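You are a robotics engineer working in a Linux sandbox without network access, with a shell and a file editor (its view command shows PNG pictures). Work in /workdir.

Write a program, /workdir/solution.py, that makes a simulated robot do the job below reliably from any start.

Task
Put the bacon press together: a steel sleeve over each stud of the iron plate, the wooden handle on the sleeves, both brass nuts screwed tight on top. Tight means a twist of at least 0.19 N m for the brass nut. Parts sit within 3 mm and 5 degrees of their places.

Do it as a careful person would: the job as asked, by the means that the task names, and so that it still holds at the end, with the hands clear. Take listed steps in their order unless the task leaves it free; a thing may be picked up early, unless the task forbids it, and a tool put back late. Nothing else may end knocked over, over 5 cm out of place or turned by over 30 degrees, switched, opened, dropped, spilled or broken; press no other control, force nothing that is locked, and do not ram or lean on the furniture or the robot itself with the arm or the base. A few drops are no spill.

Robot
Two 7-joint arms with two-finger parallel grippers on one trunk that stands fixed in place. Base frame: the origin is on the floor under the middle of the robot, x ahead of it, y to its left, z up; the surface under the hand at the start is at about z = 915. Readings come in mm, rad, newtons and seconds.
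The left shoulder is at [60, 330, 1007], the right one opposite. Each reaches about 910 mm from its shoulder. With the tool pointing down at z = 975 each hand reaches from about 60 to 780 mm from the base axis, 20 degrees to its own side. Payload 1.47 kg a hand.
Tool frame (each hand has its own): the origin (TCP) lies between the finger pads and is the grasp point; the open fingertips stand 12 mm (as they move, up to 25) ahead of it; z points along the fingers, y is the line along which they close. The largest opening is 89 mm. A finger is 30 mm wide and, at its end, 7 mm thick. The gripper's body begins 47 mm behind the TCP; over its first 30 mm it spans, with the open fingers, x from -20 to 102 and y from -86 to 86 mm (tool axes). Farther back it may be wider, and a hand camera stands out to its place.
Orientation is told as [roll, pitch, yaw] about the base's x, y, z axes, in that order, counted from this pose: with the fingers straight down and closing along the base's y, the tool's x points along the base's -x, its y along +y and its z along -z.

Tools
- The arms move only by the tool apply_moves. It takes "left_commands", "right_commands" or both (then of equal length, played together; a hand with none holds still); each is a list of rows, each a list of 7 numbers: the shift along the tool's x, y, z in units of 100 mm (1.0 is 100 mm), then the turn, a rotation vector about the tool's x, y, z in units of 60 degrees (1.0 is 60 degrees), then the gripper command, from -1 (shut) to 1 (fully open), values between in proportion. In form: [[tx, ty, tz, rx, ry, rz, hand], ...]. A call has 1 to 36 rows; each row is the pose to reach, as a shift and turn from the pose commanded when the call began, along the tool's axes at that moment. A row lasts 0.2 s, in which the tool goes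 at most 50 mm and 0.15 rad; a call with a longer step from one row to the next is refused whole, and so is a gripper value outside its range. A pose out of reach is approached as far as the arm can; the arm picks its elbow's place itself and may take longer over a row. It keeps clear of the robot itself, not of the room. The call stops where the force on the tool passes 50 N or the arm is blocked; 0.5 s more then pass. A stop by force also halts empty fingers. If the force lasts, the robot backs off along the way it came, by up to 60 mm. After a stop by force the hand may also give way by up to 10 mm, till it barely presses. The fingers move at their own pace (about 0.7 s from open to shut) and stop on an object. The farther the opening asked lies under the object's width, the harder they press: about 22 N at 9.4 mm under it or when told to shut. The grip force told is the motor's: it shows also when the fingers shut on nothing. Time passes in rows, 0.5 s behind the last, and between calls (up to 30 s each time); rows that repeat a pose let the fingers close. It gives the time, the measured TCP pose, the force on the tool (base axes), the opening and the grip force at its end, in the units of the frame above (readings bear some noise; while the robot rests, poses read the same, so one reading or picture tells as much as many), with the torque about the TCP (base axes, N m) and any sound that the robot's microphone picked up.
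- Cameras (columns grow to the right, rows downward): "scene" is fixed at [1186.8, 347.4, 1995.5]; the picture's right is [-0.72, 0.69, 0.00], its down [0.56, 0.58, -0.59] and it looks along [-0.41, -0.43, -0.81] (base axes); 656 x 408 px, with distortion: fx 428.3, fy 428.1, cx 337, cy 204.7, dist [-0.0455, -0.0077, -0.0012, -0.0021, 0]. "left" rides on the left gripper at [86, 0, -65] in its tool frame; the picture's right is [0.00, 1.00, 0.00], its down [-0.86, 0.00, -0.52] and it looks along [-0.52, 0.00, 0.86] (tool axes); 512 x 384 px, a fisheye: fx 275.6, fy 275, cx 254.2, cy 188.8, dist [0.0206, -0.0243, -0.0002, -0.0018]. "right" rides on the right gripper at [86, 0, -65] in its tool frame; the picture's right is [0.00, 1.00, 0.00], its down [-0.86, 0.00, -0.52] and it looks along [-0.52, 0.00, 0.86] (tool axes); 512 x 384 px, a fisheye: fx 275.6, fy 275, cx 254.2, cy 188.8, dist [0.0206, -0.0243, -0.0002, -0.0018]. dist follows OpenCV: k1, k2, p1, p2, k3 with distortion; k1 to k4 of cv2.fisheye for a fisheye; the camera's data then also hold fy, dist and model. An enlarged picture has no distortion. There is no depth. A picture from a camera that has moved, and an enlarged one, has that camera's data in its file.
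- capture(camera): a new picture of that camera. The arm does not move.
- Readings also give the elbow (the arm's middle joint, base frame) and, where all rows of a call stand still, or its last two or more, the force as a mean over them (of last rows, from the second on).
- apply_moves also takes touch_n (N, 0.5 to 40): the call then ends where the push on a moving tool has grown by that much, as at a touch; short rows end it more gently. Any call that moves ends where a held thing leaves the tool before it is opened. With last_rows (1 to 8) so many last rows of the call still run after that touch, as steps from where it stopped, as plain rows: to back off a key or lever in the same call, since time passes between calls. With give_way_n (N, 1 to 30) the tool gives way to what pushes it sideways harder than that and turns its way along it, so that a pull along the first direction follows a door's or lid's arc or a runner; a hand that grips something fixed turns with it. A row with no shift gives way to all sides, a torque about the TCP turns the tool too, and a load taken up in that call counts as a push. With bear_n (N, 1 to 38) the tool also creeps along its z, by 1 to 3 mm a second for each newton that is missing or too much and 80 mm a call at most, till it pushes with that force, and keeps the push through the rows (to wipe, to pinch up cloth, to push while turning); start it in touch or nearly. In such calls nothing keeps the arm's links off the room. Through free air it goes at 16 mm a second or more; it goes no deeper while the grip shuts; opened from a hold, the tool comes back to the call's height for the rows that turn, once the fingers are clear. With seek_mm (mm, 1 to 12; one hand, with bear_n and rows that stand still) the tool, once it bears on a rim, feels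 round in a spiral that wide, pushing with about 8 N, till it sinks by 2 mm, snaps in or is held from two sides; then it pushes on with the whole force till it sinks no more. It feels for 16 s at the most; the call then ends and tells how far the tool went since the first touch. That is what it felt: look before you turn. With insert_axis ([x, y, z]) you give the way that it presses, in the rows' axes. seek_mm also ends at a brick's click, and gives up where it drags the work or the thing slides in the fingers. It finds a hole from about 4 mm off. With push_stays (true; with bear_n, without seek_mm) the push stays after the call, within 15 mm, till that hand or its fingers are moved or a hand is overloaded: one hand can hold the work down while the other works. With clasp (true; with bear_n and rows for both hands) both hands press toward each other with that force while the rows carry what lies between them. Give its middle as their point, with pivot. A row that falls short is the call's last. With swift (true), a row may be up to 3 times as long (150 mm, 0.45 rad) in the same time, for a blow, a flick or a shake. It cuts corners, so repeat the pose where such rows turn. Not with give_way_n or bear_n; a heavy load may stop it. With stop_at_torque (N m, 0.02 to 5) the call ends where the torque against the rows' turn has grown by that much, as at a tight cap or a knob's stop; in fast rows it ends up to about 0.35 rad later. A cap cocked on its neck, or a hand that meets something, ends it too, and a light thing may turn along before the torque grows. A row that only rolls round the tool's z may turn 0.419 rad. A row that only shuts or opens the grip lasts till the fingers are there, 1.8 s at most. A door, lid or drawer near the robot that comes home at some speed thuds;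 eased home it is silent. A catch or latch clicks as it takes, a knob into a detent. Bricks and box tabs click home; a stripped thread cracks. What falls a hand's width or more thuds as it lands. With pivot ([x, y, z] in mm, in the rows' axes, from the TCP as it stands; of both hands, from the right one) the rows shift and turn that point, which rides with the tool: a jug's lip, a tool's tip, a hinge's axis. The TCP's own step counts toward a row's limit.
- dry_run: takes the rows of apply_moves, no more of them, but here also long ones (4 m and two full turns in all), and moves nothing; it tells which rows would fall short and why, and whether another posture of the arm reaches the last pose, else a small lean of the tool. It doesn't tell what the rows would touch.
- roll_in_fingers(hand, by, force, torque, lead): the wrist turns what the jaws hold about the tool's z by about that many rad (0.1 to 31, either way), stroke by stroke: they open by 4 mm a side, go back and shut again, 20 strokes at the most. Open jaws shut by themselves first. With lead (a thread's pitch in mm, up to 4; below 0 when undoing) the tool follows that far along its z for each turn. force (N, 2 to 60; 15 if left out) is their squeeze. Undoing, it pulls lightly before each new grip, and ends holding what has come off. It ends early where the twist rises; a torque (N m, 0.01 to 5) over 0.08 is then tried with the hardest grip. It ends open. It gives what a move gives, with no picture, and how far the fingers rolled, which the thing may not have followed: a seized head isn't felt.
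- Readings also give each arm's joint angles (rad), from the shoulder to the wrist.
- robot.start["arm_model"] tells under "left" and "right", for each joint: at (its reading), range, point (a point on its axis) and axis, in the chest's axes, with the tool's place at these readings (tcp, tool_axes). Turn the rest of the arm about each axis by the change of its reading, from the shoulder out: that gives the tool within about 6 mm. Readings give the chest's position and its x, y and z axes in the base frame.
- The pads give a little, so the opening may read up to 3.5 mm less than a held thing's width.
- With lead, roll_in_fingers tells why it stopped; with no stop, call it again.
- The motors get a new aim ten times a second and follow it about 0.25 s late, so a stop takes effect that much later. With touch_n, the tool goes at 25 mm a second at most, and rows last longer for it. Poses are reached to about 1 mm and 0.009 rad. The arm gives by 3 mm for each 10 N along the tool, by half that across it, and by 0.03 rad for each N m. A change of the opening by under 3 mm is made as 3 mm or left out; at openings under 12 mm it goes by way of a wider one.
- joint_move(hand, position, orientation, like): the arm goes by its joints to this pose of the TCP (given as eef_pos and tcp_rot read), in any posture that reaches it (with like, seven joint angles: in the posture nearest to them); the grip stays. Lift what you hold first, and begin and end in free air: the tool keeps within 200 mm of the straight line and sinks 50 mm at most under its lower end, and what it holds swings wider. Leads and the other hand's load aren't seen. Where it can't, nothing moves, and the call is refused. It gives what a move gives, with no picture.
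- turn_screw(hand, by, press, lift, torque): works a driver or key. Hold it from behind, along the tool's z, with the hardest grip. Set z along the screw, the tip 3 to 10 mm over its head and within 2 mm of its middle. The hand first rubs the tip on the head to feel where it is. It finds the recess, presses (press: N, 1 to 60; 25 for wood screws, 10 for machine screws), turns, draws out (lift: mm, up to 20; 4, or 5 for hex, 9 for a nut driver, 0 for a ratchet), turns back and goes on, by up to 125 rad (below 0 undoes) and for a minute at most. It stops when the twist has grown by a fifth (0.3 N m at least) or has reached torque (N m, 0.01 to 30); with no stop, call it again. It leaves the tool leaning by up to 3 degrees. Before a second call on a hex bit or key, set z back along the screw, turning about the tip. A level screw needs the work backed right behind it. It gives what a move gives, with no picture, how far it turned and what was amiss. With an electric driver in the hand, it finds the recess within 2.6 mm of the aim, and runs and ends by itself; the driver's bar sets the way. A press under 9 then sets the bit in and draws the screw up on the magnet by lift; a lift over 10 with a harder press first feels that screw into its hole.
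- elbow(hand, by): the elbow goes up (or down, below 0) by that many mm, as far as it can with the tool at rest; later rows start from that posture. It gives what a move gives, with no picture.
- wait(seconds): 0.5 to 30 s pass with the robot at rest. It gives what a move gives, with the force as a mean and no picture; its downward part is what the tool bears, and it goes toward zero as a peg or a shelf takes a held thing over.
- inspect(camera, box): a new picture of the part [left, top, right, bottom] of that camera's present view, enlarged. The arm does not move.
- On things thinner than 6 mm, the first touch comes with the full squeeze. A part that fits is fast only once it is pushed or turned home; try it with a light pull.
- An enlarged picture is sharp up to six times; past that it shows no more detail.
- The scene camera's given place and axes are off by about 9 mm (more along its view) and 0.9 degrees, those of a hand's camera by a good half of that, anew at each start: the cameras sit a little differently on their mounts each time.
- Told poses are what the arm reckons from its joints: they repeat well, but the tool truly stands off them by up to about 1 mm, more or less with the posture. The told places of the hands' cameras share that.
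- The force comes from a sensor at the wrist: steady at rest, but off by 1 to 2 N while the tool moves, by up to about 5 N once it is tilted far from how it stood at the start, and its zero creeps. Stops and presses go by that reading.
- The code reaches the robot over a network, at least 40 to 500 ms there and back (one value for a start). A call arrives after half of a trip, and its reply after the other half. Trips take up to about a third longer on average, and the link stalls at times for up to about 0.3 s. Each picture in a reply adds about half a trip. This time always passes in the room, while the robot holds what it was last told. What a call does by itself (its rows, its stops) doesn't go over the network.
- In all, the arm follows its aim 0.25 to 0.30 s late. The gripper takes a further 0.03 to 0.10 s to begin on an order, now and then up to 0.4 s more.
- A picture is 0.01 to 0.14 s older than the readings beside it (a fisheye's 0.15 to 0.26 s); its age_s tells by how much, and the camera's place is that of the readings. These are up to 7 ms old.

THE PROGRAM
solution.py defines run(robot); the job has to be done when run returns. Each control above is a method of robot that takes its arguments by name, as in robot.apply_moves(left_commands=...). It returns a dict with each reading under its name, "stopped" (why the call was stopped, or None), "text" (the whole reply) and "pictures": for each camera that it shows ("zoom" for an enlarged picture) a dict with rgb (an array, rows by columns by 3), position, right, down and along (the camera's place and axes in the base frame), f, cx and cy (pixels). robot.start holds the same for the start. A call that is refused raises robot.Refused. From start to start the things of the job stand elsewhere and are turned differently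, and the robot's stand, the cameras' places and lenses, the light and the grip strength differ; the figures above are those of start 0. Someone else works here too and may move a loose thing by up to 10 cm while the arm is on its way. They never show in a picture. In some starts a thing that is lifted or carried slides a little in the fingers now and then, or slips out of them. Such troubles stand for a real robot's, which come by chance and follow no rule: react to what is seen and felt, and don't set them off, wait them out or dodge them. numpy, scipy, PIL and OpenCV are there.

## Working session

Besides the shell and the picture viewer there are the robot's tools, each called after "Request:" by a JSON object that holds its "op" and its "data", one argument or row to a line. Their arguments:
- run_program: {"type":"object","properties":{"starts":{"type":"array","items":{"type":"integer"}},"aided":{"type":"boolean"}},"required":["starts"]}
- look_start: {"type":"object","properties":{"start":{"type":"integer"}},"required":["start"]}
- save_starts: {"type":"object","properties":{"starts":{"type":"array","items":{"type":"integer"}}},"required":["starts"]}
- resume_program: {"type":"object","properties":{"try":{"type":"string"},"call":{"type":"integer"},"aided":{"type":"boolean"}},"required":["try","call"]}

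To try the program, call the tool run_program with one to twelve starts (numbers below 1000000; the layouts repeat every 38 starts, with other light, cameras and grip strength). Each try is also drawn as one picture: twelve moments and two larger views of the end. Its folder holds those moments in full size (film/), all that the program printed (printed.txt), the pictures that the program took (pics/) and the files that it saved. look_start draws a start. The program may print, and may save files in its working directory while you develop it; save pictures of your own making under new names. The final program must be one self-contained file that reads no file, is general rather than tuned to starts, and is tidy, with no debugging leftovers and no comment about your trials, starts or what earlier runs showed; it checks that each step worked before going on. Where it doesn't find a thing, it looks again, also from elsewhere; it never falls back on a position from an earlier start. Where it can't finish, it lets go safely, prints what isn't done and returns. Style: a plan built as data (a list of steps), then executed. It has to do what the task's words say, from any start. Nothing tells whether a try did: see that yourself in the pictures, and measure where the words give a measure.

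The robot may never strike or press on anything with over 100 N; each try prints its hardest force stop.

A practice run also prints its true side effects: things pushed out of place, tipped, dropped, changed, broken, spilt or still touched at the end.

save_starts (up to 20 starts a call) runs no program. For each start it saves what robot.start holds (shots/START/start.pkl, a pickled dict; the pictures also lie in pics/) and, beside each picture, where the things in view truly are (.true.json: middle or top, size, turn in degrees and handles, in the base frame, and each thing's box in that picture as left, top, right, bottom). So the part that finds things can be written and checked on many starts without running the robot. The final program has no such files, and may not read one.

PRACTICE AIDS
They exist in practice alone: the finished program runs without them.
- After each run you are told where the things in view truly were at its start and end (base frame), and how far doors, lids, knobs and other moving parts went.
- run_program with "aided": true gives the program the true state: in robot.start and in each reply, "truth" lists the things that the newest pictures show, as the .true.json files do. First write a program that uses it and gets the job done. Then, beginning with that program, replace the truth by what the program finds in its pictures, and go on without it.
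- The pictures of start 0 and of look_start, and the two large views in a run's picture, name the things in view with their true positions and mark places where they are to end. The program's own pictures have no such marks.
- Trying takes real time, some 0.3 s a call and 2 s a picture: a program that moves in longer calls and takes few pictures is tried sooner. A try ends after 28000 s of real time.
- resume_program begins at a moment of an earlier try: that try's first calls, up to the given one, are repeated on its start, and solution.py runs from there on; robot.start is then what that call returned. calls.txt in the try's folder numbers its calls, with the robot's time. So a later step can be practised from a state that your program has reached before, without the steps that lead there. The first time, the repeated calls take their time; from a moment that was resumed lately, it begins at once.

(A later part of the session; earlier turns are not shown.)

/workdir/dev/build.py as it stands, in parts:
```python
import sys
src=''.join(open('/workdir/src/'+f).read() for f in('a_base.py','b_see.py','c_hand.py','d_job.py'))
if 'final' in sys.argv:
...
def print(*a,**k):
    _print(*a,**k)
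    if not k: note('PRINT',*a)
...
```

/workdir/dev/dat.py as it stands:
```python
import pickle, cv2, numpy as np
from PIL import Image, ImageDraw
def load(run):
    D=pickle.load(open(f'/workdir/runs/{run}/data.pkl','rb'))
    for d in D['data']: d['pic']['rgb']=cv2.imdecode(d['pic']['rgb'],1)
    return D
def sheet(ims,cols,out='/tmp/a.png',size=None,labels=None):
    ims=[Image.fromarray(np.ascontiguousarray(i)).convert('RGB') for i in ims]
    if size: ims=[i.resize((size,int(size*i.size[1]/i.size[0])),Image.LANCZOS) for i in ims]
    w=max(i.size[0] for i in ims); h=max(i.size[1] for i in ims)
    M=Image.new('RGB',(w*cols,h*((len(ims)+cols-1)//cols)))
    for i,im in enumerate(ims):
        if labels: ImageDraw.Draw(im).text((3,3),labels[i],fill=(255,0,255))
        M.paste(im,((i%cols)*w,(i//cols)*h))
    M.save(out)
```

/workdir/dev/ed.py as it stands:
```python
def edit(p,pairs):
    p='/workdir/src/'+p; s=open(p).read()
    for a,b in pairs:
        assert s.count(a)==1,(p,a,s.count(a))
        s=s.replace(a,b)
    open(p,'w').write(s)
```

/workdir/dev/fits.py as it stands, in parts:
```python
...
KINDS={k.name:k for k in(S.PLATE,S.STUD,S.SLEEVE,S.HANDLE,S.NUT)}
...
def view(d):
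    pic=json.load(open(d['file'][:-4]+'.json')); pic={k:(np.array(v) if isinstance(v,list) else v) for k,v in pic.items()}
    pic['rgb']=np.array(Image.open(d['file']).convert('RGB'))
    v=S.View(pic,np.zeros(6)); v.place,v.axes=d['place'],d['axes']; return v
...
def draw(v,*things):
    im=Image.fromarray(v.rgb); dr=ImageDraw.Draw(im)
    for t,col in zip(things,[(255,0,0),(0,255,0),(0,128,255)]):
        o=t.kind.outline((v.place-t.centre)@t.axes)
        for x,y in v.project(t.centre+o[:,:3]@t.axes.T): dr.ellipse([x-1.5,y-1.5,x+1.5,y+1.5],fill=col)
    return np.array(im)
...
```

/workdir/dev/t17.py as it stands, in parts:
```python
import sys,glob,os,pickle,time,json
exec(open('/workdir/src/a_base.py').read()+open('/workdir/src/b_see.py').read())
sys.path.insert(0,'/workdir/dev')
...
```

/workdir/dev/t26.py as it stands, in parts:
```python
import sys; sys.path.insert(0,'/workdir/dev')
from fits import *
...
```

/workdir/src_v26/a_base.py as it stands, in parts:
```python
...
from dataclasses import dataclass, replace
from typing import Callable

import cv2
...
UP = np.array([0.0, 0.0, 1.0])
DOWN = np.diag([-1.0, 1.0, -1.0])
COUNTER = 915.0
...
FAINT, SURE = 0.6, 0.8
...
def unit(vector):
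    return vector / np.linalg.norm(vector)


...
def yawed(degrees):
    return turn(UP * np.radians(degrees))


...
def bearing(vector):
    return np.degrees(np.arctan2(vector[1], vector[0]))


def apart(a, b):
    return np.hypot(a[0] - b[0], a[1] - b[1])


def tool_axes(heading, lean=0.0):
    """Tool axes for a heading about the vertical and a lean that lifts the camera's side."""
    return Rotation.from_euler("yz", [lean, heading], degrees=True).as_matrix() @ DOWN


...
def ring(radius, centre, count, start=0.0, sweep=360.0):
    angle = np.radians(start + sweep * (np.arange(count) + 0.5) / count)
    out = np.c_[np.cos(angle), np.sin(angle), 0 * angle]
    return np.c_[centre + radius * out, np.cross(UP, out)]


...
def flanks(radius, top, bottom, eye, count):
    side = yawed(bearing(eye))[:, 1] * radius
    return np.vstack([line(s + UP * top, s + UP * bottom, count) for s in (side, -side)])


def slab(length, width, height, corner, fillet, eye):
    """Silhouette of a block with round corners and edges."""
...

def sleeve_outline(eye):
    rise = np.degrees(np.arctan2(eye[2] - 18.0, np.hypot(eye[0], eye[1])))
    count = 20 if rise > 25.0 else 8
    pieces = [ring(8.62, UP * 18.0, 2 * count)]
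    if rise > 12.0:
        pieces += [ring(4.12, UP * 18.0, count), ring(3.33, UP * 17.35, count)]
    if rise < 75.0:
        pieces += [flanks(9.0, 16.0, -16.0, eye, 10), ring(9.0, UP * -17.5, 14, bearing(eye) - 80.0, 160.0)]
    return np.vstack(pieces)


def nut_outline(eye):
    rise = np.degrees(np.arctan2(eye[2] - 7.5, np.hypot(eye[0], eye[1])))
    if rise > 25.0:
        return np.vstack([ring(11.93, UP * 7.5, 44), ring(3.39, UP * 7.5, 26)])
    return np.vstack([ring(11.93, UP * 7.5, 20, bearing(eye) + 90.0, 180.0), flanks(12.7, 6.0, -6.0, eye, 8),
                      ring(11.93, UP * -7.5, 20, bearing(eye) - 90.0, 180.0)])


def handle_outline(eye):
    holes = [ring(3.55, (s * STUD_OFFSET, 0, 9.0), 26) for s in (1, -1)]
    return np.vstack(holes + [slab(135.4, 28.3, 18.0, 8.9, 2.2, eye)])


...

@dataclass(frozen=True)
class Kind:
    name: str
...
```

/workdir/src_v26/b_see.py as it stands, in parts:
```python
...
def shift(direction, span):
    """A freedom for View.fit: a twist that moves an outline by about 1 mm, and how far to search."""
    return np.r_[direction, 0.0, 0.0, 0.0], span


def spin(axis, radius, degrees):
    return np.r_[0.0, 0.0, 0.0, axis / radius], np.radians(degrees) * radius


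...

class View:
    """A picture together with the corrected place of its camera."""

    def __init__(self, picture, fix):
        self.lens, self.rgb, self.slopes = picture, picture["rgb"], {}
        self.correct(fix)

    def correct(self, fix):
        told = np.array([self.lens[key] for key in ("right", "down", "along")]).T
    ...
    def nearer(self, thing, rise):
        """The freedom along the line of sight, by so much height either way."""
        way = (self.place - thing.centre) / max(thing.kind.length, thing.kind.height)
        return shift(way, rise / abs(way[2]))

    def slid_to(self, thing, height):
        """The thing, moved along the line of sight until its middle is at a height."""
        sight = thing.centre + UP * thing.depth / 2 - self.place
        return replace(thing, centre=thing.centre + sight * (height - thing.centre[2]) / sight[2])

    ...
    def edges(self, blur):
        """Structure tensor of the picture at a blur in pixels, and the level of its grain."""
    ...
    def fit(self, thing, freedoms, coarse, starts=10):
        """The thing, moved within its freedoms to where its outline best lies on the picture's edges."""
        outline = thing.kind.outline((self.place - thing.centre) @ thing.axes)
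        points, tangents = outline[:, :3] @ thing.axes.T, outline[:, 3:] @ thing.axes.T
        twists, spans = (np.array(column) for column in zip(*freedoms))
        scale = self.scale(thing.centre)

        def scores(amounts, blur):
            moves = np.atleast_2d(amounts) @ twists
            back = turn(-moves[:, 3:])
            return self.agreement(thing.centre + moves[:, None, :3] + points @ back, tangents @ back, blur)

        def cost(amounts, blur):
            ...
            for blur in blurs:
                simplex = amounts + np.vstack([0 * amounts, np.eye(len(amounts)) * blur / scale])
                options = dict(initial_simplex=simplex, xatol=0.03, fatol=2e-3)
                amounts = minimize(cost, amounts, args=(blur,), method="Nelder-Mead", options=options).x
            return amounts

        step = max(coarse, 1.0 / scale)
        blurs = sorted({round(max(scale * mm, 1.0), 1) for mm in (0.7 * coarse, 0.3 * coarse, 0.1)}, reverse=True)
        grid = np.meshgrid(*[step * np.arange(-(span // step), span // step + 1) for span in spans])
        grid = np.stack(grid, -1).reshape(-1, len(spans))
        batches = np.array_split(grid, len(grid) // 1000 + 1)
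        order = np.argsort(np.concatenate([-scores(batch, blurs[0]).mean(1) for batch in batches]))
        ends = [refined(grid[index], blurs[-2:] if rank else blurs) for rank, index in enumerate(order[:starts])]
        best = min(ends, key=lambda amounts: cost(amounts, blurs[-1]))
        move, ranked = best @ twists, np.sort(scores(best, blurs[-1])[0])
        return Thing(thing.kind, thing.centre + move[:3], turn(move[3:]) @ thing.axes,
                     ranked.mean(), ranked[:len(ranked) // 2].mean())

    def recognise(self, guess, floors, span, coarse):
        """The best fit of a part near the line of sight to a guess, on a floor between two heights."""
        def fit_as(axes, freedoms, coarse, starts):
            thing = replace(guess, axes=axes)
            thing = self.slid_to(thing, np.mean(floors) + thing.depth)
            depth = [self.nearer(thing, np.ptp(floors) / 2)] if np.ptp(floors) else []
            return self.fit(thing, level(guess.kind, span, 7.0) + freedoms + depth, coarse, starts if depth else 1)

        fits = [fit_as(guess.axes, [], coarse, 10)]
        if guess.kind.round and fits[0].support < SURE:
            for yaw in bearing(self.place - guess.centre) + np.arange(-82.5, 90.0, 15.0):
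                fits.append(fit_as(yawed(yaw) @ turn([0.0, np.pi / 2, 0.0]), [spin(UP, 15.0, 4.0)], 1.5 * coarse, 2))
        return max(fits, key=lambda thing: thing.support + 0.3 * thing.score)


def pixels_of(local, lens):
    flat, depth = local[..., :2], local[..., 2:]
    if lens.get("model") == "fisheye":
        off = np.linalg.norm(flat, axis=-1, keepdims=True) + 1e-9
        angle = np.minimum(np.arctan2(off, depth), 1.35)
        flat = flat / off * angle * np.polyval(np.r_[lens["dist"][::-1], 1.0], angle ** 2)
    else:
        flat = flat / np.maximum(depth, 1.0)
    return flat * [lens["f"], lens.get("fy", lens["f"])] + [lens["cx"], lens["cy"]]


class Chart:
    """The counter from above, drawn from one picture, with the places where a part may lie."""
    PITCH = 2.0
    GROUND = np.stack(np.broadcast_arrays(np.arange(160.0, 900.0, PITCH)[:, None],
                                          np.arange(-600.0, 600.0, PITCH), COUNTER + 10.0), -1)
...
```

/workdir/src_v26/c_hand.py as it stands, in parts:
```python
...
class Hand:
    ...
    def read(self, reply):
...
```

```bash
cd /workdir; cat > /tmp/e1.py <<'EOF'
import sys; sys.path.insert(0,'/workdir/dev')
from ed import edit
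s=open('/workdir/src/a_base.py').read()
i=s.index('@dataclass(frozen=True)\nclass Kind:')
s=s[:i]+'''# Things

def turned(*levels):
    """Points on a round body, from its radius at some heights."""
    return np.vstack([ring(radius, UP * height, 24, 7.5)[:, :3] for radius, height in levels])


def block(*sizes):
    spans = [np.linspace(-size / 2, size / 2, int(size / 9) + 2) for size in sizes]
    return np.stack(np.meshgrid(*spans), -1).reshape(-1, 3)


class Kind:
    """A sort of thing: its look and shape, the height of its middle once it is on the studs, how much of it
    the fingers take, and the rolls and pitches in which it may lie after a fall."""

    def __init__(self, name, outline, shape, count=1, seat=0.0, bite=0.0, falls=()):
        self.name, self.outline, self.shape = name, outline, shape
        self.count, self.seat, self.bite, self.falls = count, seat, bite, falls
        self.length, self.width, self.height = np.ptp(shape, axis=0)
        self.round = self.length < self.width + 1.0


PLATE = Kind("plate", plate_outline, block(177.0, 111.0, 8.0))
STUD = Kind("stud", stud_outline, block(6.0, 6.0, 24.0))
SLEEVE = Kind("sleeve", sleeve_outline, turned(*[(9.0, height) for height in np.linspace(-18.0, 18.0, 7)]),
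              count=2, seat=COUNTER + 29.0, bite=20.0, falls=[(0.0, 90.0)])
HANDLE = Kind("handle", handle_outline, block(135.4, 28.0, 18.0),
              count=1, seat=COUNTER + 56.0, bite=15.5, falls=[(90.0, 0.0), (-90.0, 0.0)])
NUT = Kind("nut", nut_outline, turned((7.0, -7.5), (13.0, -2.5), (13.0, 2.5), (13.0, 7.5), (3.0, 7.5)),
           count=2, seat=COUNTER + 78.0, bite=12.5, falls=[(0.0, pitch) for pitch in (43.0, -43.0, 90.0, -90.0)])
PARTS = (HANDLE, NUT, SLEEVE)


@dataclass(frozen=True, eq=False)
class Thing:
    """A thing's middle and axes (z along its hole), and how well a picture bore out its outline.

    The score is the mean over the whole outline, the support the mean over its weaker half.
    """
    kind: Kind
    centre: np.ndarray
    axes: np.ndarray
    score: float = 0.0
    support: float = 0.0

    @property
    def upright(self):
        return self.axes[2, 2] > 0.999

    @property
    def depth(self):
        """How far its underside lies below its middle."""
        return -(self.kind.shape @ self.axes[2]).min()

    @property
    def credible(self):
        """Whether it shows all round; a fallen part has to show better, since any corner looks like half of one."""
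        return self.score > SURE and self.support > (0.3 if self.upright else 0.5)

    @property
    def merit(self):
        """A rank among rival fits, which favours the usual stance."""
        return self.support + 0.3 * self.score + 0.15 * self.upright

    def at(self, height):
        return replace(self, centre=np.r_[self.centre[:2], height])

    def cloud(self):
        return self.centre + self.kind.shape @ self.axes.T
'''
open('/workdir/src/a_base.py','w').write(s)
edit('a_base.py',[
('from typing import Callable\n',''),
('''def tool_axes(heading, lean=0.0):
    """Tool axes for a heading about the vertical and a lean that lifts the camera's side."""
    return Rotation.from_euler("yz", [lean, heading], degrees=True).as_matrix() @ DOWN
''','''def posed(roll, pitch, yaw=0.0):
    return Rotation.from_euler("xyz", [roll, pitch, yaw], degrees=True).as_matrix()


def tool_axes(heading, lean=0.0):
    """Tool axes for a heading about the vertical and a lean that lifts the camera's side."""
    return posed(0.0, lean, heading) @ DOWN
'''),
('''    rise = np.degrees(np.arctan2(eye[2] - 7.5, np.hypot(eye[0], eye[1])))
    if rise > 25.0:
        return np.vstack([ring(11.93, UP * 7.5, 44), ring(3.39, UP * 7.5, 26)])
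    return np.vstack([ring(11.93, UP * 7.5, 20, bearing(eye) + 90.0, 180.0), flanks(12.7, 6.0, -6.0, eye, 8),
                      ring(11.93, UP * -7.5, 20, bearing(eye) - 90.0, 180.0)])
''','''    """A knurled disc with a hub beneath it."""
    rise, near = elevation(eye), bearing(eye)
    if rise > 25.0:
        return np.vstack([ring(11.93, UP * 7.5, 44), ring(3.39, UP * 7.5, 26)])
    if rise < -25.0:
        return np.vstack([ring(11.93, UP * -2.5, 32, near - 125.0, 250.0), ring(7.0, UP * -7.5, 36),
                          ring(3.32, UP * -6.9, 14)])
    sweep = 160.0 if abs(rise) < 10.0 else 360.0
    return np.vstack([ring(11.93, UP * 7.5, 24, near - 80.0, sweep if rise > 0.0 else 160.0),
                      ring(11.93, UP * -2.5, 18, near - 80.0, 160.0), flanks(12.8, 6.0, -1.0, eye, 6),
                      ring(7.0, UP * -7.5, 16, near - 80.0, sweep if rise < 0.0 else 160.0),
                      flanks(7.0, -5.0, -7.0, eye, 3)])
'''),
('''    rise = np.degrees(np.arctan2(eye[2] - 18.0, np.hypot(eye[0], eye[1])))
''','''    if eye[2] < 0.0:
        return sleeve_outline(eye * [1.0, 1.0, -1.0]) * [1.0, 1.0, -1.0, 1.0, 1.0, -1.0]
    rise = elevation(eye - UP * 18.0)
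'''),
('''def apart(a, b):''','''def elevation(vector):
    return np.degrees(np.arctan2(vector[2], np.hypot(vector[0], vector[1])))


def apart(a, b):'''),
])
EOF
python /tmp/e1.py; python dev/build.py; grep -n "found\|specks" runs/026_start22/log.txt | tail -30 | cut -c1-200; grep -n "found handle" runs/026*/log.txt | cut -c1-200 | awk 'NR%1==0' | tail -60
```

```text
351:1111   found nut [507.53 146.75 991.96] 0.86 0.13 False ('TRUE', array([ 64.53, 169.75,  69.96]), 180, -145.0)
352:1115   found nut [492.8   48.76 998.52] 1.24 0.37 False ('TRUE', array([49.8 , 71.76, 76.52]), 180, -145.0)
359:1143   found nut [500.1   48.94 988.5 ] 1.04 0.09 False ('TRUE', array([57.1 , 71.94, 66.5 ]), 180, -145.0)
366:1168   found nut [497.46  32.68 991.73] 0.62 0.12 False ('TRUE', array([54.46, 55.68, 69.73]), 180, -145.0)
373:1194   found nut [ 496.47   38.8  1000.85] 0.98 0.1 False ('TRUE', array([53.47, 61.8 , 78.85]), 180, -145.0)
380:1219   found nut [ 492.22  145.76 1009.48] 0.6 0.11 False ('TRUE', array([ 49.22, 168.76,  87.48]), 180, -145.0)
402:1284   found nut [439.72 -26.82 923.58] 0.99 0.45 False ('TRUE', array([-3.28, -3.82,  1.58]), 180, -145.0)
403:1288   found nut [486.41 117.95 992.48] 0.97 0.22 False ('TRUE', array([ 43.41, 140.95,  70.48]), 180, -145.0)
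404:1291   found nut [ 477.82   22.26 1021.13] 0.65 0.12 False ('TRUE', array([34.82, 45.26, 99.13]), 180, -145.0)
411:1318   found nut [443.53 -22.76 915.07] 1.34 0.34 True ('TRUE', array([ 0.53,  0.24, -6.93]), 180, -145.0)
412:1321   found nut [ 497.42  147.52 1000.61] 1.08 -0.06 False ('TRUE', array([ 54.42, 170.52,  78.61]), 180, -145.0)
413:1325   found nut [ 492.58   51.38 1003.78] 1.36 0.43 False ('TRUE', array([49.58, 74.38, 81.78]), 180, -145.0)
420:1357   found nut [ 498.88   29.84 1013.91] 1.09 0.08 False ('TRUE', array([55.88, 52.84, 91.91]), 180, -145.0)
427:1387   found nut [496.88  38.45 984.31] 0.52 0.18 False ('TRUE', array([53.88, 61.45, 62.31]), 180, -145.0)
434:1416   found nut [495.77  37.32 996.78] 0.99 0.17 False ('TRUE', array([52.77, 60.32, 74.78]), 180, -145.0)
441:1443   found nut [507.37  52.02 903.01] 0.63 0.14 False ('TRUE', array([ 64.37,  75.02, -18.99]), 180, -145.0)
454:1497   found nut [531.51 136.61 957.46] 0.44 0.04 False ('TRUE', array([ 88.51, 159.61,  35.46]), 180, -145.0)
455:1501   found nut [493.67  35.04 973.39] 0.97 0.22 False ('TRUE', array([50.67, 58.04, 51.39]), 180, -145.0)
490:1597   found nut [503.59  54.24 968.97] 0.87 0.33 False ('TRUE', array([  9.59,   9.24, -18.03]), 180, -128.0)
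491:1601   found nut [484.92 115.76 994.52] 1.01 0.25 False ('TRUE', array([-9.08, 70.76,  7.52]), 180, -128.0)
492:1605   found nut [503.44  54.27 968.98] 0.83 0.35 False ('TRUE', array([  9.44,   9.27, -18.02]), 180, -128.0)
499:1634   found nut [ 492.42   53.09 1006.37] 1.47 0.65 False ('TRUE', array([-1.58,  8.09, 19.37]), 180, -128.0)
500:1638   found nut [ 497.29  147.86 1002.15] 1.08 -0.04 False ('TRUE', array([  3.29, 102.86,  15.15]), 180, -128.0)
525:1731   found nut [514.74  88.33 930.79] 0.54 0.19 False ('TRUE', array([ 20.74,  43.33, -56.21]), 180, -128.0)
538:1781   found nut [510.32 144.37 978.52] 0.49 0.05 False ('TRUE', array([16.32, 99.37, -8.48]), 180, -128.0)
555:1833   found nut [ 492.52   52.57 1005.5 ] 1.44 0.69 False ('TRUE', array([-1.48,  7.57, 18.5 ]), 180, -128.0)
556:1837   found nut [507.36 146.61 992.51] 0.84 0.04 False ('TRUE', array([ 13.36, 101.61,   5.51]), 180, -128.0)
581:1927   found nut [503.78 117.01 950.23] 0.61 0.06 False ('TRUE', array([  9.78,  72.01, -36.77]), 180, -128.0)
594:1978   found nut [523.23 143.69 968.85] 0.53 0.03 False ('TRUE', array([ 29.23,  98.69, -18.15]), 180, -128.0)
601:2004   found nut [ 472.86   93.52 1014.89] 0.86 0.08 False ('TRUE', array([-21.14,  48.52,  27.89]), 180, -128.0)
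runs/026_start23/log.txt:423:1425   found handle [344.66  -4.54 950.64] 1.09 -0.05 True ('TRUE', array([-183.34,  -71.54,   21.64]), 90, -83.0)
runs/026_start23/log.txt:424:1429   found handle [524.17  60.33 909.78] 0.64 -0.17 True ('TRUE', array([ -3.83,  -6.67, -19.22]), 90, -83.0)
runs/026_start23/log.txt:425:1433   found handle [631.64  15.1  958.94] 0.68 -0.16 True ('TRUE', array([103.64, -51.9 ,  29.94]), 90, -83.0)
runs/026_start23/log.txt:432:1463   found handle [529.19  59.82 902.88] 0.89 0.14 True ('TRUE', array([  1.19,  -7.18, -26.12]), 90, -83.0)
runs/026_start23/log.txt:449:1519   found handle [522.5   66.92 932.5 ] 0.74 -0.02 True ('TRUE', array([-5.5 , -0.08,  3.5 ]), 90, -83.0)
runs/026_start23/log.txt:450:1523   found handle [662.83 -26.47 914.51] 0.42 -0.25 True ('TRUE', array([134.83, -93.47, -14.49]), 90, -83.0)
runs/026_start23/log.txt:458:1550   found handle [542.97  81.39 906.13] 1.03 0.04 True ('TRUE', array([ 14.97,  14.39, -22.87]), 90, -83.0)
runs/026_start23/log.txt:459:1554   found handle [624.72 -14.94 976.84] 0.35 -0.1 True ('TRUE', array([ 96.72, -81.94,  47.84]), 90, -83.0)
runs/026_start23/log.txt:466:1585   found handle [522.76  62.85 926.93] 0.71 -0.12 True ('TRUE', array([-5.24, -4.15, -2.07]), 90, -83.0)
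runs/026_start23/log.txt:467:1589   found handle [660.12 -19.95 907.42] 0.65 -0.12 True ('TRUE', array([132.12, -86.95, -21.58]), 90, -83.0)
runs/026_start23/log.txt:475:1622   found handle [526.98  95.8  902.4 ] 0.92 -0.11 True ('TRUE', array([ -1.02,  28.8 , -26.6 ]), 90, -83.0)
runs/026_start23/log.txt:476:1626   found handle [614.28   7.02 980.97] 0.78 -0.21 True ('TRUE', array([ 86.28, -59.98,  51.97]), 90, -83.0)
runs/026_start23/log.txt:483:1657   found handle [521.78  87.   903.75] 0.66 -0.12 True ('TRUE', array([ -6.22,  20.  , -25.25]), 90, -83.0)
runs/026_start23/log.txt:484:1660   found handle [619.91 -14.   982.65] 0.78 -0.08 True ('TRUE', array([ 91.91, -81.  ,  53.65]), 90, -83.0)
runs/026_start23/log.txt:491:1688   found handle [343.67  -4.34 949.72] 1.13 -0.0 True ('TRUE', array([-184.33,  -71.34,   20.72]), 90, -83.0)
runs/026_start23/log.txt:492:1692   found handle [524.69  59.26 904.92] 0.69 -0.12 True ('TRUE', array([ -3.31,  -7.74, -24.08]), 90, -83.0)
runs/026_start23/log.txt:493:1696   found handle [614.5    7.79 950.88] 0.71 -0.16 True ('TRUE', array([ 86.5 , -59.21,  21.88]), 90, -83.0)
runs/026_start23/log.txt:500:1722   found handle [530.04  53.8  906.8 ] 0.88 0.0 True ('TRUE', array([  2.04, -13.2 , -22.2 ]), 90, -83.0)
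runs/026_start23/log.txt:517:1774   found handle [523.46  66.12 932.17] 0.72 -0.01 True ('TRUE', array([-4.54, -0.88,  3.17]), 90, -83.0)
runs/026_start23/log.txt:518:1778   found handle [658.64 -20.37 922.45] 0.43 -0.16 True ('TRUE', array([130.64, -87.37,  -6.55]), 90, -83.0)
runs/026_start23/log.txt:526:1806   found handle [542.9   79.56 906.62] 1.04 0.04 True ('TRUE', array([ 14.9 ,  12.56, -22.38]), 90, -83.0)
runs/026_start23/log.txt:527:1809   found handle [695.73  41.53 913.15] 0.35 -0.15 True ('TRUE', array([167.73, -25.47, -15.85]), 90, -83.0)
runs/026_start23/log.txt:534:1834   found handle [522.13  63.7  930.96] 0.69 -0.14 True ('TRUE', array([-5.87, -3.3 ,  1.96]), 90, -83.0)
runs/026_start23/log.txt:535:1838   found handle [662.21 -22.4  904.5 ] 0.69 -0.08 True ('TRUE', array([134.21, -89.4 , -24.5 ]), 90, -83.0)
runs/026_start23/log.txt:543:1871   found handle [529.08  76.74 902.29] 0.94 -0.01 True ('TRUE', array([  1.08,   9.74, -26.71]), 90, -83.0)
runs/026_start23/log.txt:544:1874   found handle [613.73   7.02 981.82] 0.76 -0.22 True ('TRUE', array([ 85.73, -59.98,  52.82]), 90, -83.0)
runs/026_start23/log.txt:551:1901   found handle [353.53  -1.99 970.89] 1.06 -0.06 True ('TRUE', array([-174.47,  -68.99,   41.89]), 90, -83.0)
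runs/026_start23/log.txt:552:1905   found handle [524.24  71.57 902.43] 0.68 -0.05 True ('TRUE', array([ -3.76,   4.57, -26.57]), 90, -83.0)
runs/026_start23/log.txt:553:1909   found handle [620.23 -13.67 981.94] 0.8 -0.11 True ('TRUE', array([ 92.23, -80.67,  52.94]), 90, -83.0)
runs/026_start23/log.txt:560:1932   found handle [524.66  59.44 902.8 ] 0.65 -0.15 True ('TRUE', array([ -3.34,  -7.56, -26.2 ]), 90, -83.0)
runs/026_start23/log.txt:561:1935   found handle [342.74 -19.68 948.34] 1.14 -0.02 True ('TRUE', array([-185.26,  -86.68,   19.34]), 90, -83.0)
runs/026_start23/log.txt:562:1939   found handle [614.37   8.32 950.8 ] 0.73 -0.1 True ('TRUE', array([ 86.37, -58.68,  21.8 ]), 90, -83.0)
runs/026_start23/log.txt:569:1964   found handle [527.8   59.16 911.49] 0.87 0.05 True ('TRUE', array([ -0.2 ,  -7.84, -17.51]), 90, -83.0)
runs/026_start25/log.txt:9:  24   found handle [451.23 236.43 907.04] 2.21 1.69 True ('TRUE', array([  5.23,   6.43, -16.96]), 0, -112.0)
runs/026_start25/log.txt:33: 131   found handle [233.22  20.89 984.98] 0.71 -0.14 True ('TRUE', array([-212.78, -209.11,   60.98]), 0, -112.0)
runs/026_start25/log.txt:56: 247   found handle [444.05 231.31 921.81] 2.2 1.72 True ('TRUE', array([-1.95,  1.31, -2.19]), 0, -112.0)
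runs/026_start25/log.txt:88: 348   found handle [443.9  231.14 922.05] 2.19 1.71 True ('TRUE', array([-2.1 ,  1.14, -1.95]), 0, -112.0)
runs/026_start25/log.txt:119: 441   found handle [444.18 231.3  921.15] 2.18 1.67 True ('TRUE', array([-1.82,  1.3 , -2.85]), 0, -112.0)
runs/026_start25/log.txt:175: 613   found handle [444.35 231.29 921.26] 2.19 1.66 True ('TRUE', array([-1.65,  1.29, -2.74]), 0, -112.0)
runs/026_start25/log.txt:199: 692   found handle [238.54  42.65 984.5 ] 0.66 -0.14 True ('TRUE', array([-207.46, -187.35,   60.5 ]), 0, -112.0)
runs/026_start25/log.txt:212: 746   found handle [444.09 230.95 923.08] 1.89 1.26 True ('TRUE', array([-1.91,  0.95, -0.92]), 0, -112.0)
runs/026_start25/log.txt:238: 857   found handle [238.14  49.11 984.21] 0.66 -0.16 True ('TRUE', array([-207.86, -180.89,   60.21]), 0, -112.0)
runs/026_start25/log.txt:249: 901   found handle [443.59 231.38 921.97] 1.84 1.22 True ('TRUE', array([-2.41,  1.38, -2.03]), 0, -112.0)
runs/026_start25/log.txt:300:1039   found handle [448.32  86.55 931.49] 2.28 1.71 True ('TRUE', array([ 0.32, -0.45, -1.51]), 0, -97.0)
runs/026_start25/log.txt:321:1091   found handle [430.85  87.96 932.2 ] 2.22 1.64 True ('TRUE', array([-0.15, -1.04, -0.8 ]), 0, -94.0)
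runs/026_start25/log.txt:342:1142   found handle [415.52  88.69 931.89] 2.28 1.69 True ('TRUE', array([ 0.52, -0.31, -1.11]), 0, -92.0)
runs/026_start25/log.txt:363:1199   found handle [396.53  87.54 932.1 ] 2.28 1.68 True ('TRUE', array([ 0.53, -0.46, -0.9 ]), 0, -88.0)
runs/026_start25/log.txt:387:1263   found handle [397.03  89.25 931.97] 2.31 1.75 True ('TRUE', array([ 0.03, -0.75, -1.03]), 0, -89.0)
runs/026_start26/log.txt:9:  25   found handle [480.6   89.55 911.43] 1.92 1.49 True ('TRUE', array([  1.6 ,   0.55, -12.57]), 0, -84.0)
runs/026_start26/log.txt:32: 116   found handle [481.47  92.54 927.01] 2.12 1.65 True ('TRUE', array([2.47, 3.54, 3.01]), 0, -84.0)
runs/026_start26/log.txt:57: 239   found handle [477.93  89.34 923.92] 1.94 1.54 True ('TRUE', array([-1.07,  0.34, -0.08]), 0, -84.0)
runs/026_start26/log.txt:104: 384   found handle [478.14  89.22 923.49] 1.97 1.53 True ('TRUE', array([-0.86,  0.22, -0.51]), 0, -84.0)
runs/026_start26/log.txt:154: 548   found handle [478.56  89.14 923.03] 1.88 1.43 True ('TRUE', array([-0.44,  0.14, -0.97]), 0, -84.0)
runs/026_start26/log.txt:225: 777   found handle [478.45  88.95 923.79] 1.96 1.6 True ('TRUE', array([-0.55, -0.05, -0.21]), 0, -84.0)
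runs/026_start26/log.txt:263: 936   found handle [478.64  88.84 923.7 ] 1.94 1.51 True ('TRUE', array([-0.36, -0.16, -0.3 ]), 0, -84.0)
runs/026_start26/log.txt:334:1126   found handle [466.92  87.61 922.55] 1.92 1.43 True ('TRUE', array([-0.08, -0.39, -1.45]), 0, -77.0)
runs/026_start26/log.txt:373:1240   found handle [463.27 -52.53 932.72] 1.76 1.31 True ('TRUE', array([-0.73, -0.53, -0.28]), 0, -88.0)
runs/026_start26/log.txt:406:1330   found handle [463.45 -52.68 932.94] 1.78 1.35 True ('TRUE', array([-0.55, -0.68, -0.06]), 0, -88.0)
runs/026_start26/log.txt:439:1442   found handle [463.5  -52.8  932.52] 1.8 1.37 True ('TRUE', array([-0.5 , -0.8 , -0.48]), 0, -88.0)
runs/026_start26/log.txt:472:1552   found handle [463.1  -52.26 933.17] 1.76 1.31 True ('TRUE', array([-0.9 , -0.26,  0.17]), 0, -88.0)
```

```bash
cd /workdir; cat > /tmp/e2.py <<'EOF'
import sys,re; sys.path.insert(0,'/workdir/dev')
from ed import edit
edit('a_base.py',[
('''    if eye[2] < 0.0:
        return sleeve_outline(eye * [1.0, 1.0, -1.0]) * [1.0, 1.0, -1.0, 1.0, 1.0, -1.0]
''',''),
('''def sleeve_outline(eye):''','''def two_faced(outline):
    """The outline of a thing whose underside is like its top."""
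    mirror = np.array([1.0, 1.0, -1.0])
    return lambda eye: outline(eye) if eye[2] >= 0.0 else outline(eye * mirror) * np.tile(mirror, 2)


@two_faced
def sleeve_outline(eye):'''),
('''def handle_outline(eye):
''','''@two_faced
def handle_outline(eye):
    if abs(eye[1]) > 2.0 * eye[2]:
        side = posed(-90.0 * np.sign(eye[1]), 0.0)
        return (slab(135.4, 18.0, 28.3, 2.2, 8.9, eye @ side).reshape(-1, 3) @ side.T).reshape(-1, 6)
'''),
('falls=[(90.0, 0.0), (-90.0, 0.0)])','falls=[(90.0, 0.0)])'),
('''    @property
    def depth(self):''','''    @property
    def plumb(self):
        """Whether it looks the same however it is turned about the vertical."""
        return self.kind.round and abs(self.axes[2, 2]) > 0.999

    @property
    def depth(self):'''),
])
s=open('/workdir/src/b_see.py').read()
i=s.index('def spin(axis'); j=s.index('class View:')
s=s[:i]+'''def spin(thing, axis, degrees):
    radius = 0.8 * np.linalg.norm(np.cross(thing.cloud() - thing.centre, axis), axis=1).max()
    return np.r_[0.0, 0.0, 0.0, axis / radius], np.radians(degrees) * radius


def level(thing, span, degrees=0.0):
    """Freedoms of a thing that rests on a level surface."""
    shifts = [shift([1.0, 0.0, 0.0], span), shift([0.0, 1.0, 0.0], span)]
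    return shifts if thing.plumb else shifts + [spin(thing, UP, degrees)]


'''+s[j:]
i=s.index('    def recognise('); j=s.index('def pixels_of')
s=s[:i]+'''    def recognise(self, guess, floors, span, coarse):
        """The best fit of a part near the line of sight to a guess, on a floor between two heights."""
        def depth(thing):
            return [self.nearer(thing, np.ptp(floors) / 2)] if np.ptp(floors) else []

        def resting(axes, coarse, starts):
            thing = replace(guess, axes=axes)
            thing = self.slid_to(thing, np.mean(floors) + thing.depth)
            return self.fit(thing, level(thing, span, 7.0) + depth(thing), coarse, starts if np.ptp(floors) else 1)

        def leaning(thing):
            for _ in range(2):
                tips = [spin(thing, axis, 25.0) for axis in thing.axes.T[:2 if kind.round else 3]]
                thing = self.fit(thing, level(thing, 8.0)[:2] + depth(thing) + tips, coarse, 0)
            return thing

        kind, yaw = guess.kind, bearing(guess.axes[:, 0])
        stances = [yawed(yaw)] + ([posed(180.0, 0.0)] if kind is NUT else []) + ([] if guess.upright else [guess.axes])
        fits = [resting(axes, coarse, 10) for axes in stances]
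        if max(thing.support for thing in fits) < SURE:
            fits += [resting(posed(*fall, heading), 1.5 * coarse, 2) for fall in kind.falls
                     for heading in (np.arange(0.0, 180.0, 15.0) if kind.round else [yaw])]
        fits.sort(key=lambda thing: -thing.merit)
        if np.ptp(floors) and fits[0].support < 1.2:
            leaners = [leaning(thing) for thing in fits[:3]]
            fits += [thing for thing in leaners if thing.merit > fits[0].merit + 0.2 and not thing.upright]
        return max(fits, key=lambda thing: thing.merit)


'''+s[j:]
open('/workdir/src/b_see.py','w').write(s)
edit('b_see.py',[
('''        """The thing, moved within its freedoms to where its outline best lies on the picture's edges."""''',
'''        """The thing, moved within its freedoms to where its outline best lies on the picture's edges.

        The search is refined from so many of the best places on a grid; with none, from where the thing is.
        """'''),
('''        grid = np.meshgrid(*[step * np.arange(-(span // step), span // step + 1) for span in spans])
''','''        grid = np.meshgrid(*[step * np.arange(-count, count + 1) for count in spans // step * bool(starts)])
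'''),
('in enumerate(order[:starts])]','in enumerate(order[:starts or 1])]'),
])
EOF
python /tmp/e2.py; python dev/build.py; cat > dev/r1.py <<'EOF'
import sys,time; sys.path.insert(0,'/workdir/dev')
from fits import *
import cv2; cv2.setNumThreads(1)
np.set_printoptions(precision=1,suppress=True,linewidth=200)
def cases(run):
    seen=set()
    for d in fits(run):
        if d['n'] in seen or d['by'] not in('fit_as','pick','resting'): continue
        seen.add(d['n'])
        k=KINDS[d['kind']]; g=S.Thing(k,*d['guess'])
        T=[t for t in d['truth'] if k.name in t['name']]
        sight=S.unit(g.centre-d['place'])
        off=lambda t:np.linalg.norm(np.cross(np.array(t['centre'])-d['place'],sight))
        t=min(T,key=off) if T else None
        yield d,g,(t if t and off(t)<28 else None)
def redo(d,g):
    v=view(d); k=g.kind
    if d['by']=='pick': floors=[g.centre[2]-g.depth-10,g.centre[2]-g.depth+10]; return v,v.recognise(g,floors,12.0,0.7 if k.round else 1.4)
    return v,v.recognise(g,[S.COUNTER-18.0,k.seat-k.height/2+10.0],15.0,0.9 if k.round else 1.8)
def tilt(t): return np.degrees(np.arccos(np.clip(t.axes[2,2],-1,1)))
if __name__=='__main__':
    ims=[];lab=[]
    for run in sys.argv[1:]:
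        for d,g,t in cases(run):
            if not t or t['tilt']<3: continue
            t0=time.time(); v,f=redo(d,g)
            print(run,d['n'],d['by'],g.kind.name,'true tilt',t['tilt'],'| err',f.centre-t['centre'],'tilt %.0f sc %.2f sup %.2f'%(tilt(f),f.score,f.support),'%.1fs'%(time.time()-t0),flush=True)
            ims.append(draw(v,f)); lab.append(f"{run[4:]} {d['n']}")
    pickle.dump((ims,lab),open('/tmp/ims.pkl','wb'))
EOF
timeout 550 python dev/r1.py 026_start0 026_start20 026_start22 026_start23 026_start25 026_start26 026_start16 026_start21
```

```text
026_start0 53 fit_as sleeve true tilt 113 | err [  6.3  -6.7 -10.1] tilt 90 sc 0.67 sup 0.20 1.3s
026_start0 54 fit_as sleeve true tilt 113 | err [ 2.2 -1.8 -4.7] tilt 90 sc 0.72 sup 0.16 1.3s
026_start0 67 fit_as sleeve true tilt 113 | err [-7.3 11.3 24.4] tilt 90 sc 0.68 sup 0.01 1.4s
026_start0 71 fit_as sleeve true tilt 113 | err [-14.9 -20.5 -17.5] tilt 90 sc 0.50 sup -0.00 1.4s
026_start0 75 fit_as sleeve true tilt 113 | err [-0.2  0.1 -2.7] tilt 78 sc 1.36 sup 0.58 1.3s
026_start0 83 fit_as sleeve true tilt 113 | err [-17.6   8.7 -29. ] tilt 90 sc 0.63 sup 0.10 1.2s
026_start20 97 fit_as handle true tilt 6 | err [ 4.4  0.  -3.9] tilt 7 sc 1.86 sup 1.37 1.0s
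026_start20 109 pick handle true tilt 6 | err [-0.4 -1.2 -1.1] tilt 7 sc 2.02 sup 1.54 1.0s
026_start20 110 pick handle true tilt 6 | err [ 0.  -1.1 -1.3] tilt 7 sc 1.64 sup 1.17 1.4s
026_start20 116 fit_as handle true tilt 7 | err [-9.3  6.  13.9] tilt 0 sc 1.69 sup 1.11 0.8s
026_start20 128 pick handle true tilt 7 | err [0.3 0.5 0.7] tilt 0 sc 1.63 sup 1.17 0.6s
026_start20 129 pick handle true tilt 5 | err [ 0.5  1.6 -2.7] tilt 0 sc 1.44 sup 0.78 1.0s
026_start20 132 fit_as handle true tilt 7 | err [-10.4   7.6  15.1] tilt 0 sc 1.69 sup 1.05 0.7s
026_start20 144 pick handle true tilt 7 | err [-0.3 -1.1 -0.8] tilt 5 sc 1.86 sup 1.38 0.7s
026_start20 145 pick handle true tilt 7 | err [ 1.2 -0.9 -1.2] tilt 7 sc 1.75 sup 1.28 1.3s
026_start22 110 fit_as nut true tilt 180 | err [ 3.4 -2.4 -5. ] tilt 180 sc 1.52 sup 0.60 6.6s
026_start22 128 pick nut true tilt 180 | err [-0.3 -0.9  0.5] tilt 180 sc 2.08 sup 1.35 0.8s
026_start22 130 fit_as nut true tilt 180 | err [ 2.3  0.8 -5.6] tilt 180 sc 1.20 sup 0.48 6.9s
026_start22 134 fit_as nut true tilt 180 | err [ 0.5  0.5 -1.4] tilt 180 sc 1.30 sup 0.57 6.8s
026_start22 149 pick nut true tilt 180 | err [1.1 2.  1.6] tilt 180 sc 1.45 sup 0.83 0.5s
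026_start22 150 pick nut true tilt 180 | err [-0.3  1.6 -0.4] tilt 180 sc 1.68 sup 1.02 0.6s
026_start22 155 fit_as nut true tilt 180 | err [ 4.5  3.1 -6.8] tilt 180 sc 1.05 sup 0.50 7.2s
026_start22 157 fit_as nut true tilt 180 | err [ 3.3  1.8 -5. ] tilt 180 sc 1.01 sup 0.44 7.2s
026_start22 159 fit_as nut true tilt 180 | err [ 0.7  1.  -1.4] tilt 180 sc 1.31 sup 0.46 7.0s
026_start22 169 pick nut true tilt 180 | err [0.8 1.4 0.3] tilt 180 sc 2.43 sup 1.75 1.6s
026_start22 171 fit_as nut true tilt 180 | err [ 0.6  0.6 -1.9] tilt 180 sc 1.26 sup 0.42 7.1s
026_start22 183 pick nut true tilt 180 | err [0.3 2.3 0.4] tilt 180 sc 1.57 sup 1.06 9.0s
026_start23 85 fit_as handle true tilt 90 | err [ 3.3 -3.3 -4.7] tilt 87 sc 1.83 sup 1.47 1.1s
026_start23 89 fit_as handle true tilt 90 | err [ 0.4  1.1 -2.6] tilt 90 sc 2.05 sup 1.52 1.0s
026_start23 92 fit_as handle true tilt 90 | err [ 0.5 -4.2 -4.6] tilt 90 sc 1.87 sup 1.29 0.9s
026_start23 96 fit_as handle true tilt 90 | err [-0.2 -0.  -0. ] tilt 90 sc 1.87 sup 0.96 1.0s
026_start23 100 fit_as handle true tilt 90 | err [-1.1  0.2 -3. ] tilt 90 sc 1.58 sup 0.87 1.2s
026_start23 104 fit_as handle true tilt 90 | err [ 0.3 -1.8 -8. ] tilt 90 sc 1.91 sup 1.15 1.2s
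026_start23 107 fit_as handle true tilt 90 | err [  6.7 -13.3 -23.7] tilt 90 sc 1.67 sup 0.87 0.8s
026_start23 110 fit_as handle true tilt 90 | err [-0.5 -1.   1.2] tilt 90 sc 1.71 sup 1.25 0.9s
026_start23 114 fit_as handle true tilt 90 | err [ 0.7  1.  -2.8] tilt 90 sc 2.08 sup 1.53 1.0s
026_start23 117 fit_as handle true tilt 90 | err [ 0.9 -3.9 -4.5] tilt 90 sc 1.86 sup 1.27 0.9s
026_start23 121 fit_as handle true tilt 90 | err [-0.  -0.7  0.5] tilt 90 sc 1.80 sup 0.88 1.2s
026_start23 126 fit_as handle true tilt 90 | err [ -1.2   6.  -11.1] tilt 90 sc 1.72 sup 1.02 1.3s
026_start23 130 fit_as handle true tilt 90 | err [  0.2  -2.6 -11.2] tilt 90 sc 1.87 sup 1.14 1.3s
026_start23 133 fit_as handle true tilt 90 | err [  5.5 -11.1 -18. ] tilt 90 sc 1.70 sup 0.84 0.8s
026_start23 136 fit_as handle true tilt 90 | err [-0.6 -1.3  0.1] tilt 90 sc 1.69 sup 1.25 0.9s
026_start23 140 fit_as handle true tilt 90 | err [ 0.9  0.9 -2.4] tilt 90 sc 2.02 sup 1.52 1.0s
026_start23 143 fit_as handle true tilt 90 | err [  1.8  -7.6 -10.9] tilt 90 sc 1.87 sup 1.27 0.9s
026_start23 147 fit_as handle true tilt 90 | err [ 0.  -0.2 -0.1] tilt 90 sc 1.86 sup 0.99 1.1s
026_start23 150 fit_as handle true tilt 90 | err [ -1.1   5.3 -10. ] tilt 90 sc 1.75 sup 1.01 1.4s
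026_start23 154 fit_as handle true tilt 90 | err [ 0.  -1.  -5.6] tilt 90 sc 1.91 sup 1.08 1.3s
026_start23 157 fit_as handle true tilt 90 | err [  5.4  -8.1 -17.8] tilt 90 sc 1.63 sup 0.83 0.8s
026_start23 160 fit_as handle true tilt 90 | err [ 0.2 -1.5 -0.3] tilt 90 sc 1.67 sup 1.25 0.9s
026_start23 164 fit_as handle true tilt 90 | err [ 1.1  1.3 -3. ] tilt 90 sc 2.06 sup 1.62 1.0s
026_start23 167 fit_as handle true tilt 90 | err [  1.8  -7.6 -10.8] tilt 90 sc 1.93 sup 1.34 0.9s
026_start23 171 fit_as handle true tilt 90 | err [ 0.  -0.3  0.4] tilt 90 sc 1.85 sup 0.97 1.1s
026_start23 175 fit_as handle true tilt 90 | err [-1.2  5.5 -7.8] tilt 90 sc 1.75 sup 1.06 1.3s
026_start23 178 fit_as handle true tilt 90 | err [  0.1  -2.6 -12.2] tilt 90 sc 1.90 sup 1.22 1.1s
026_start23 182 fit_as handle true tilt 90 | err [ 0.7 -0.1  1.7] tilt 85 sc 1.89 sup 1.24 0.8s
026_start25 51 fit_as sleeve true tilt 90 | err [-2.9  2.3  0.2] tilt 90 sc 1.54 sup 0.79 1.5s
026_start25 57 pick sleeve true tilt 90 | err [ 0.4 -0.9  0.8] tilt 90 sc 1.72 sup 1.01 1.2s
026_start25 62 fit_as sleeve true tilt 90 | err [-1.4  1.2 -1.7] tilt 90 sc 1.44 sup 0.65 1.7s
026_start25 63 pick sleeve true tilt 90 | err [ 1.5 -1.5  0. ] tilt 90 sc 1.86 sup 1.17 1.2s
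026_start25 70 fit_as sleeve true tilt 90 | err [-5.3 -4.7  1.3] tilt 90 sc 1.33 sup 0.70 1.4s
026_start25 73 pick sleeve true tilt 90 | err [ 1.2 -1.   0.1] tilt 90 sc 1.91 sup 1.19 1.2s
026_start26 52 fit_as sleeve true tilt 90 | err [ 2.3  1.3 -0.7] tilt 90 sc 1.72 sup 1.07 1.5s
026_start26 68 fit_as sleeve true tilt 90 | err [ 2.4  1.5 -0.7] tilt 90 sc 1.70 sup 1.07 1.4s
026_start26 78 pick sleeve true tilt 90 | err [-1.6  0.8  0.3] tilt 90 sc 1.62 sup 1.04 1.1s
026_start26 82 fit_as sleeve true tilt 90 | err [ -1.3  -0.5 -15.7] tilt 90 sc 1.15 sup 0.23 1.4s
026_start26 86 pick sleeve true tilt 90 | err [-1.5  0.7  0.6] tilt 90 sc 1.71 sup 1.07 1.1s
026_start26 90 fit_as sleeve true tilt 178 | err [ 0.3 -2.1 -2.1] tilt 0 sc 1.65 sup 0.98 0.3s
026_start26 94 pick sleeve true tilt 178 | err [2.4 0.4 0.1] tilt 0 sc 1.97 sup 1.25 0.3s
026_start26 95 pick sleeve true tilt 180 | err [ 1.9 -0.1  0.5] tilt 0 sc 1.82 sup 1.13 0.5s
```

```bash
cd /workdir; python - <<'EOF'
import sys,pickle; sys.path.insert(0,'dev')
from dat import sheet
ims,lab=pickle.load(open('/tmp/ims.pkl','rb'))
idx=[0,1,2,3,4,5,9,10,11,15,17,18,21,26,27,33]
sheet([ims[i] for i in idx],4,size=380,labels=[lab[i] for i in idx])
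EOF
```

```text
(no output)
```

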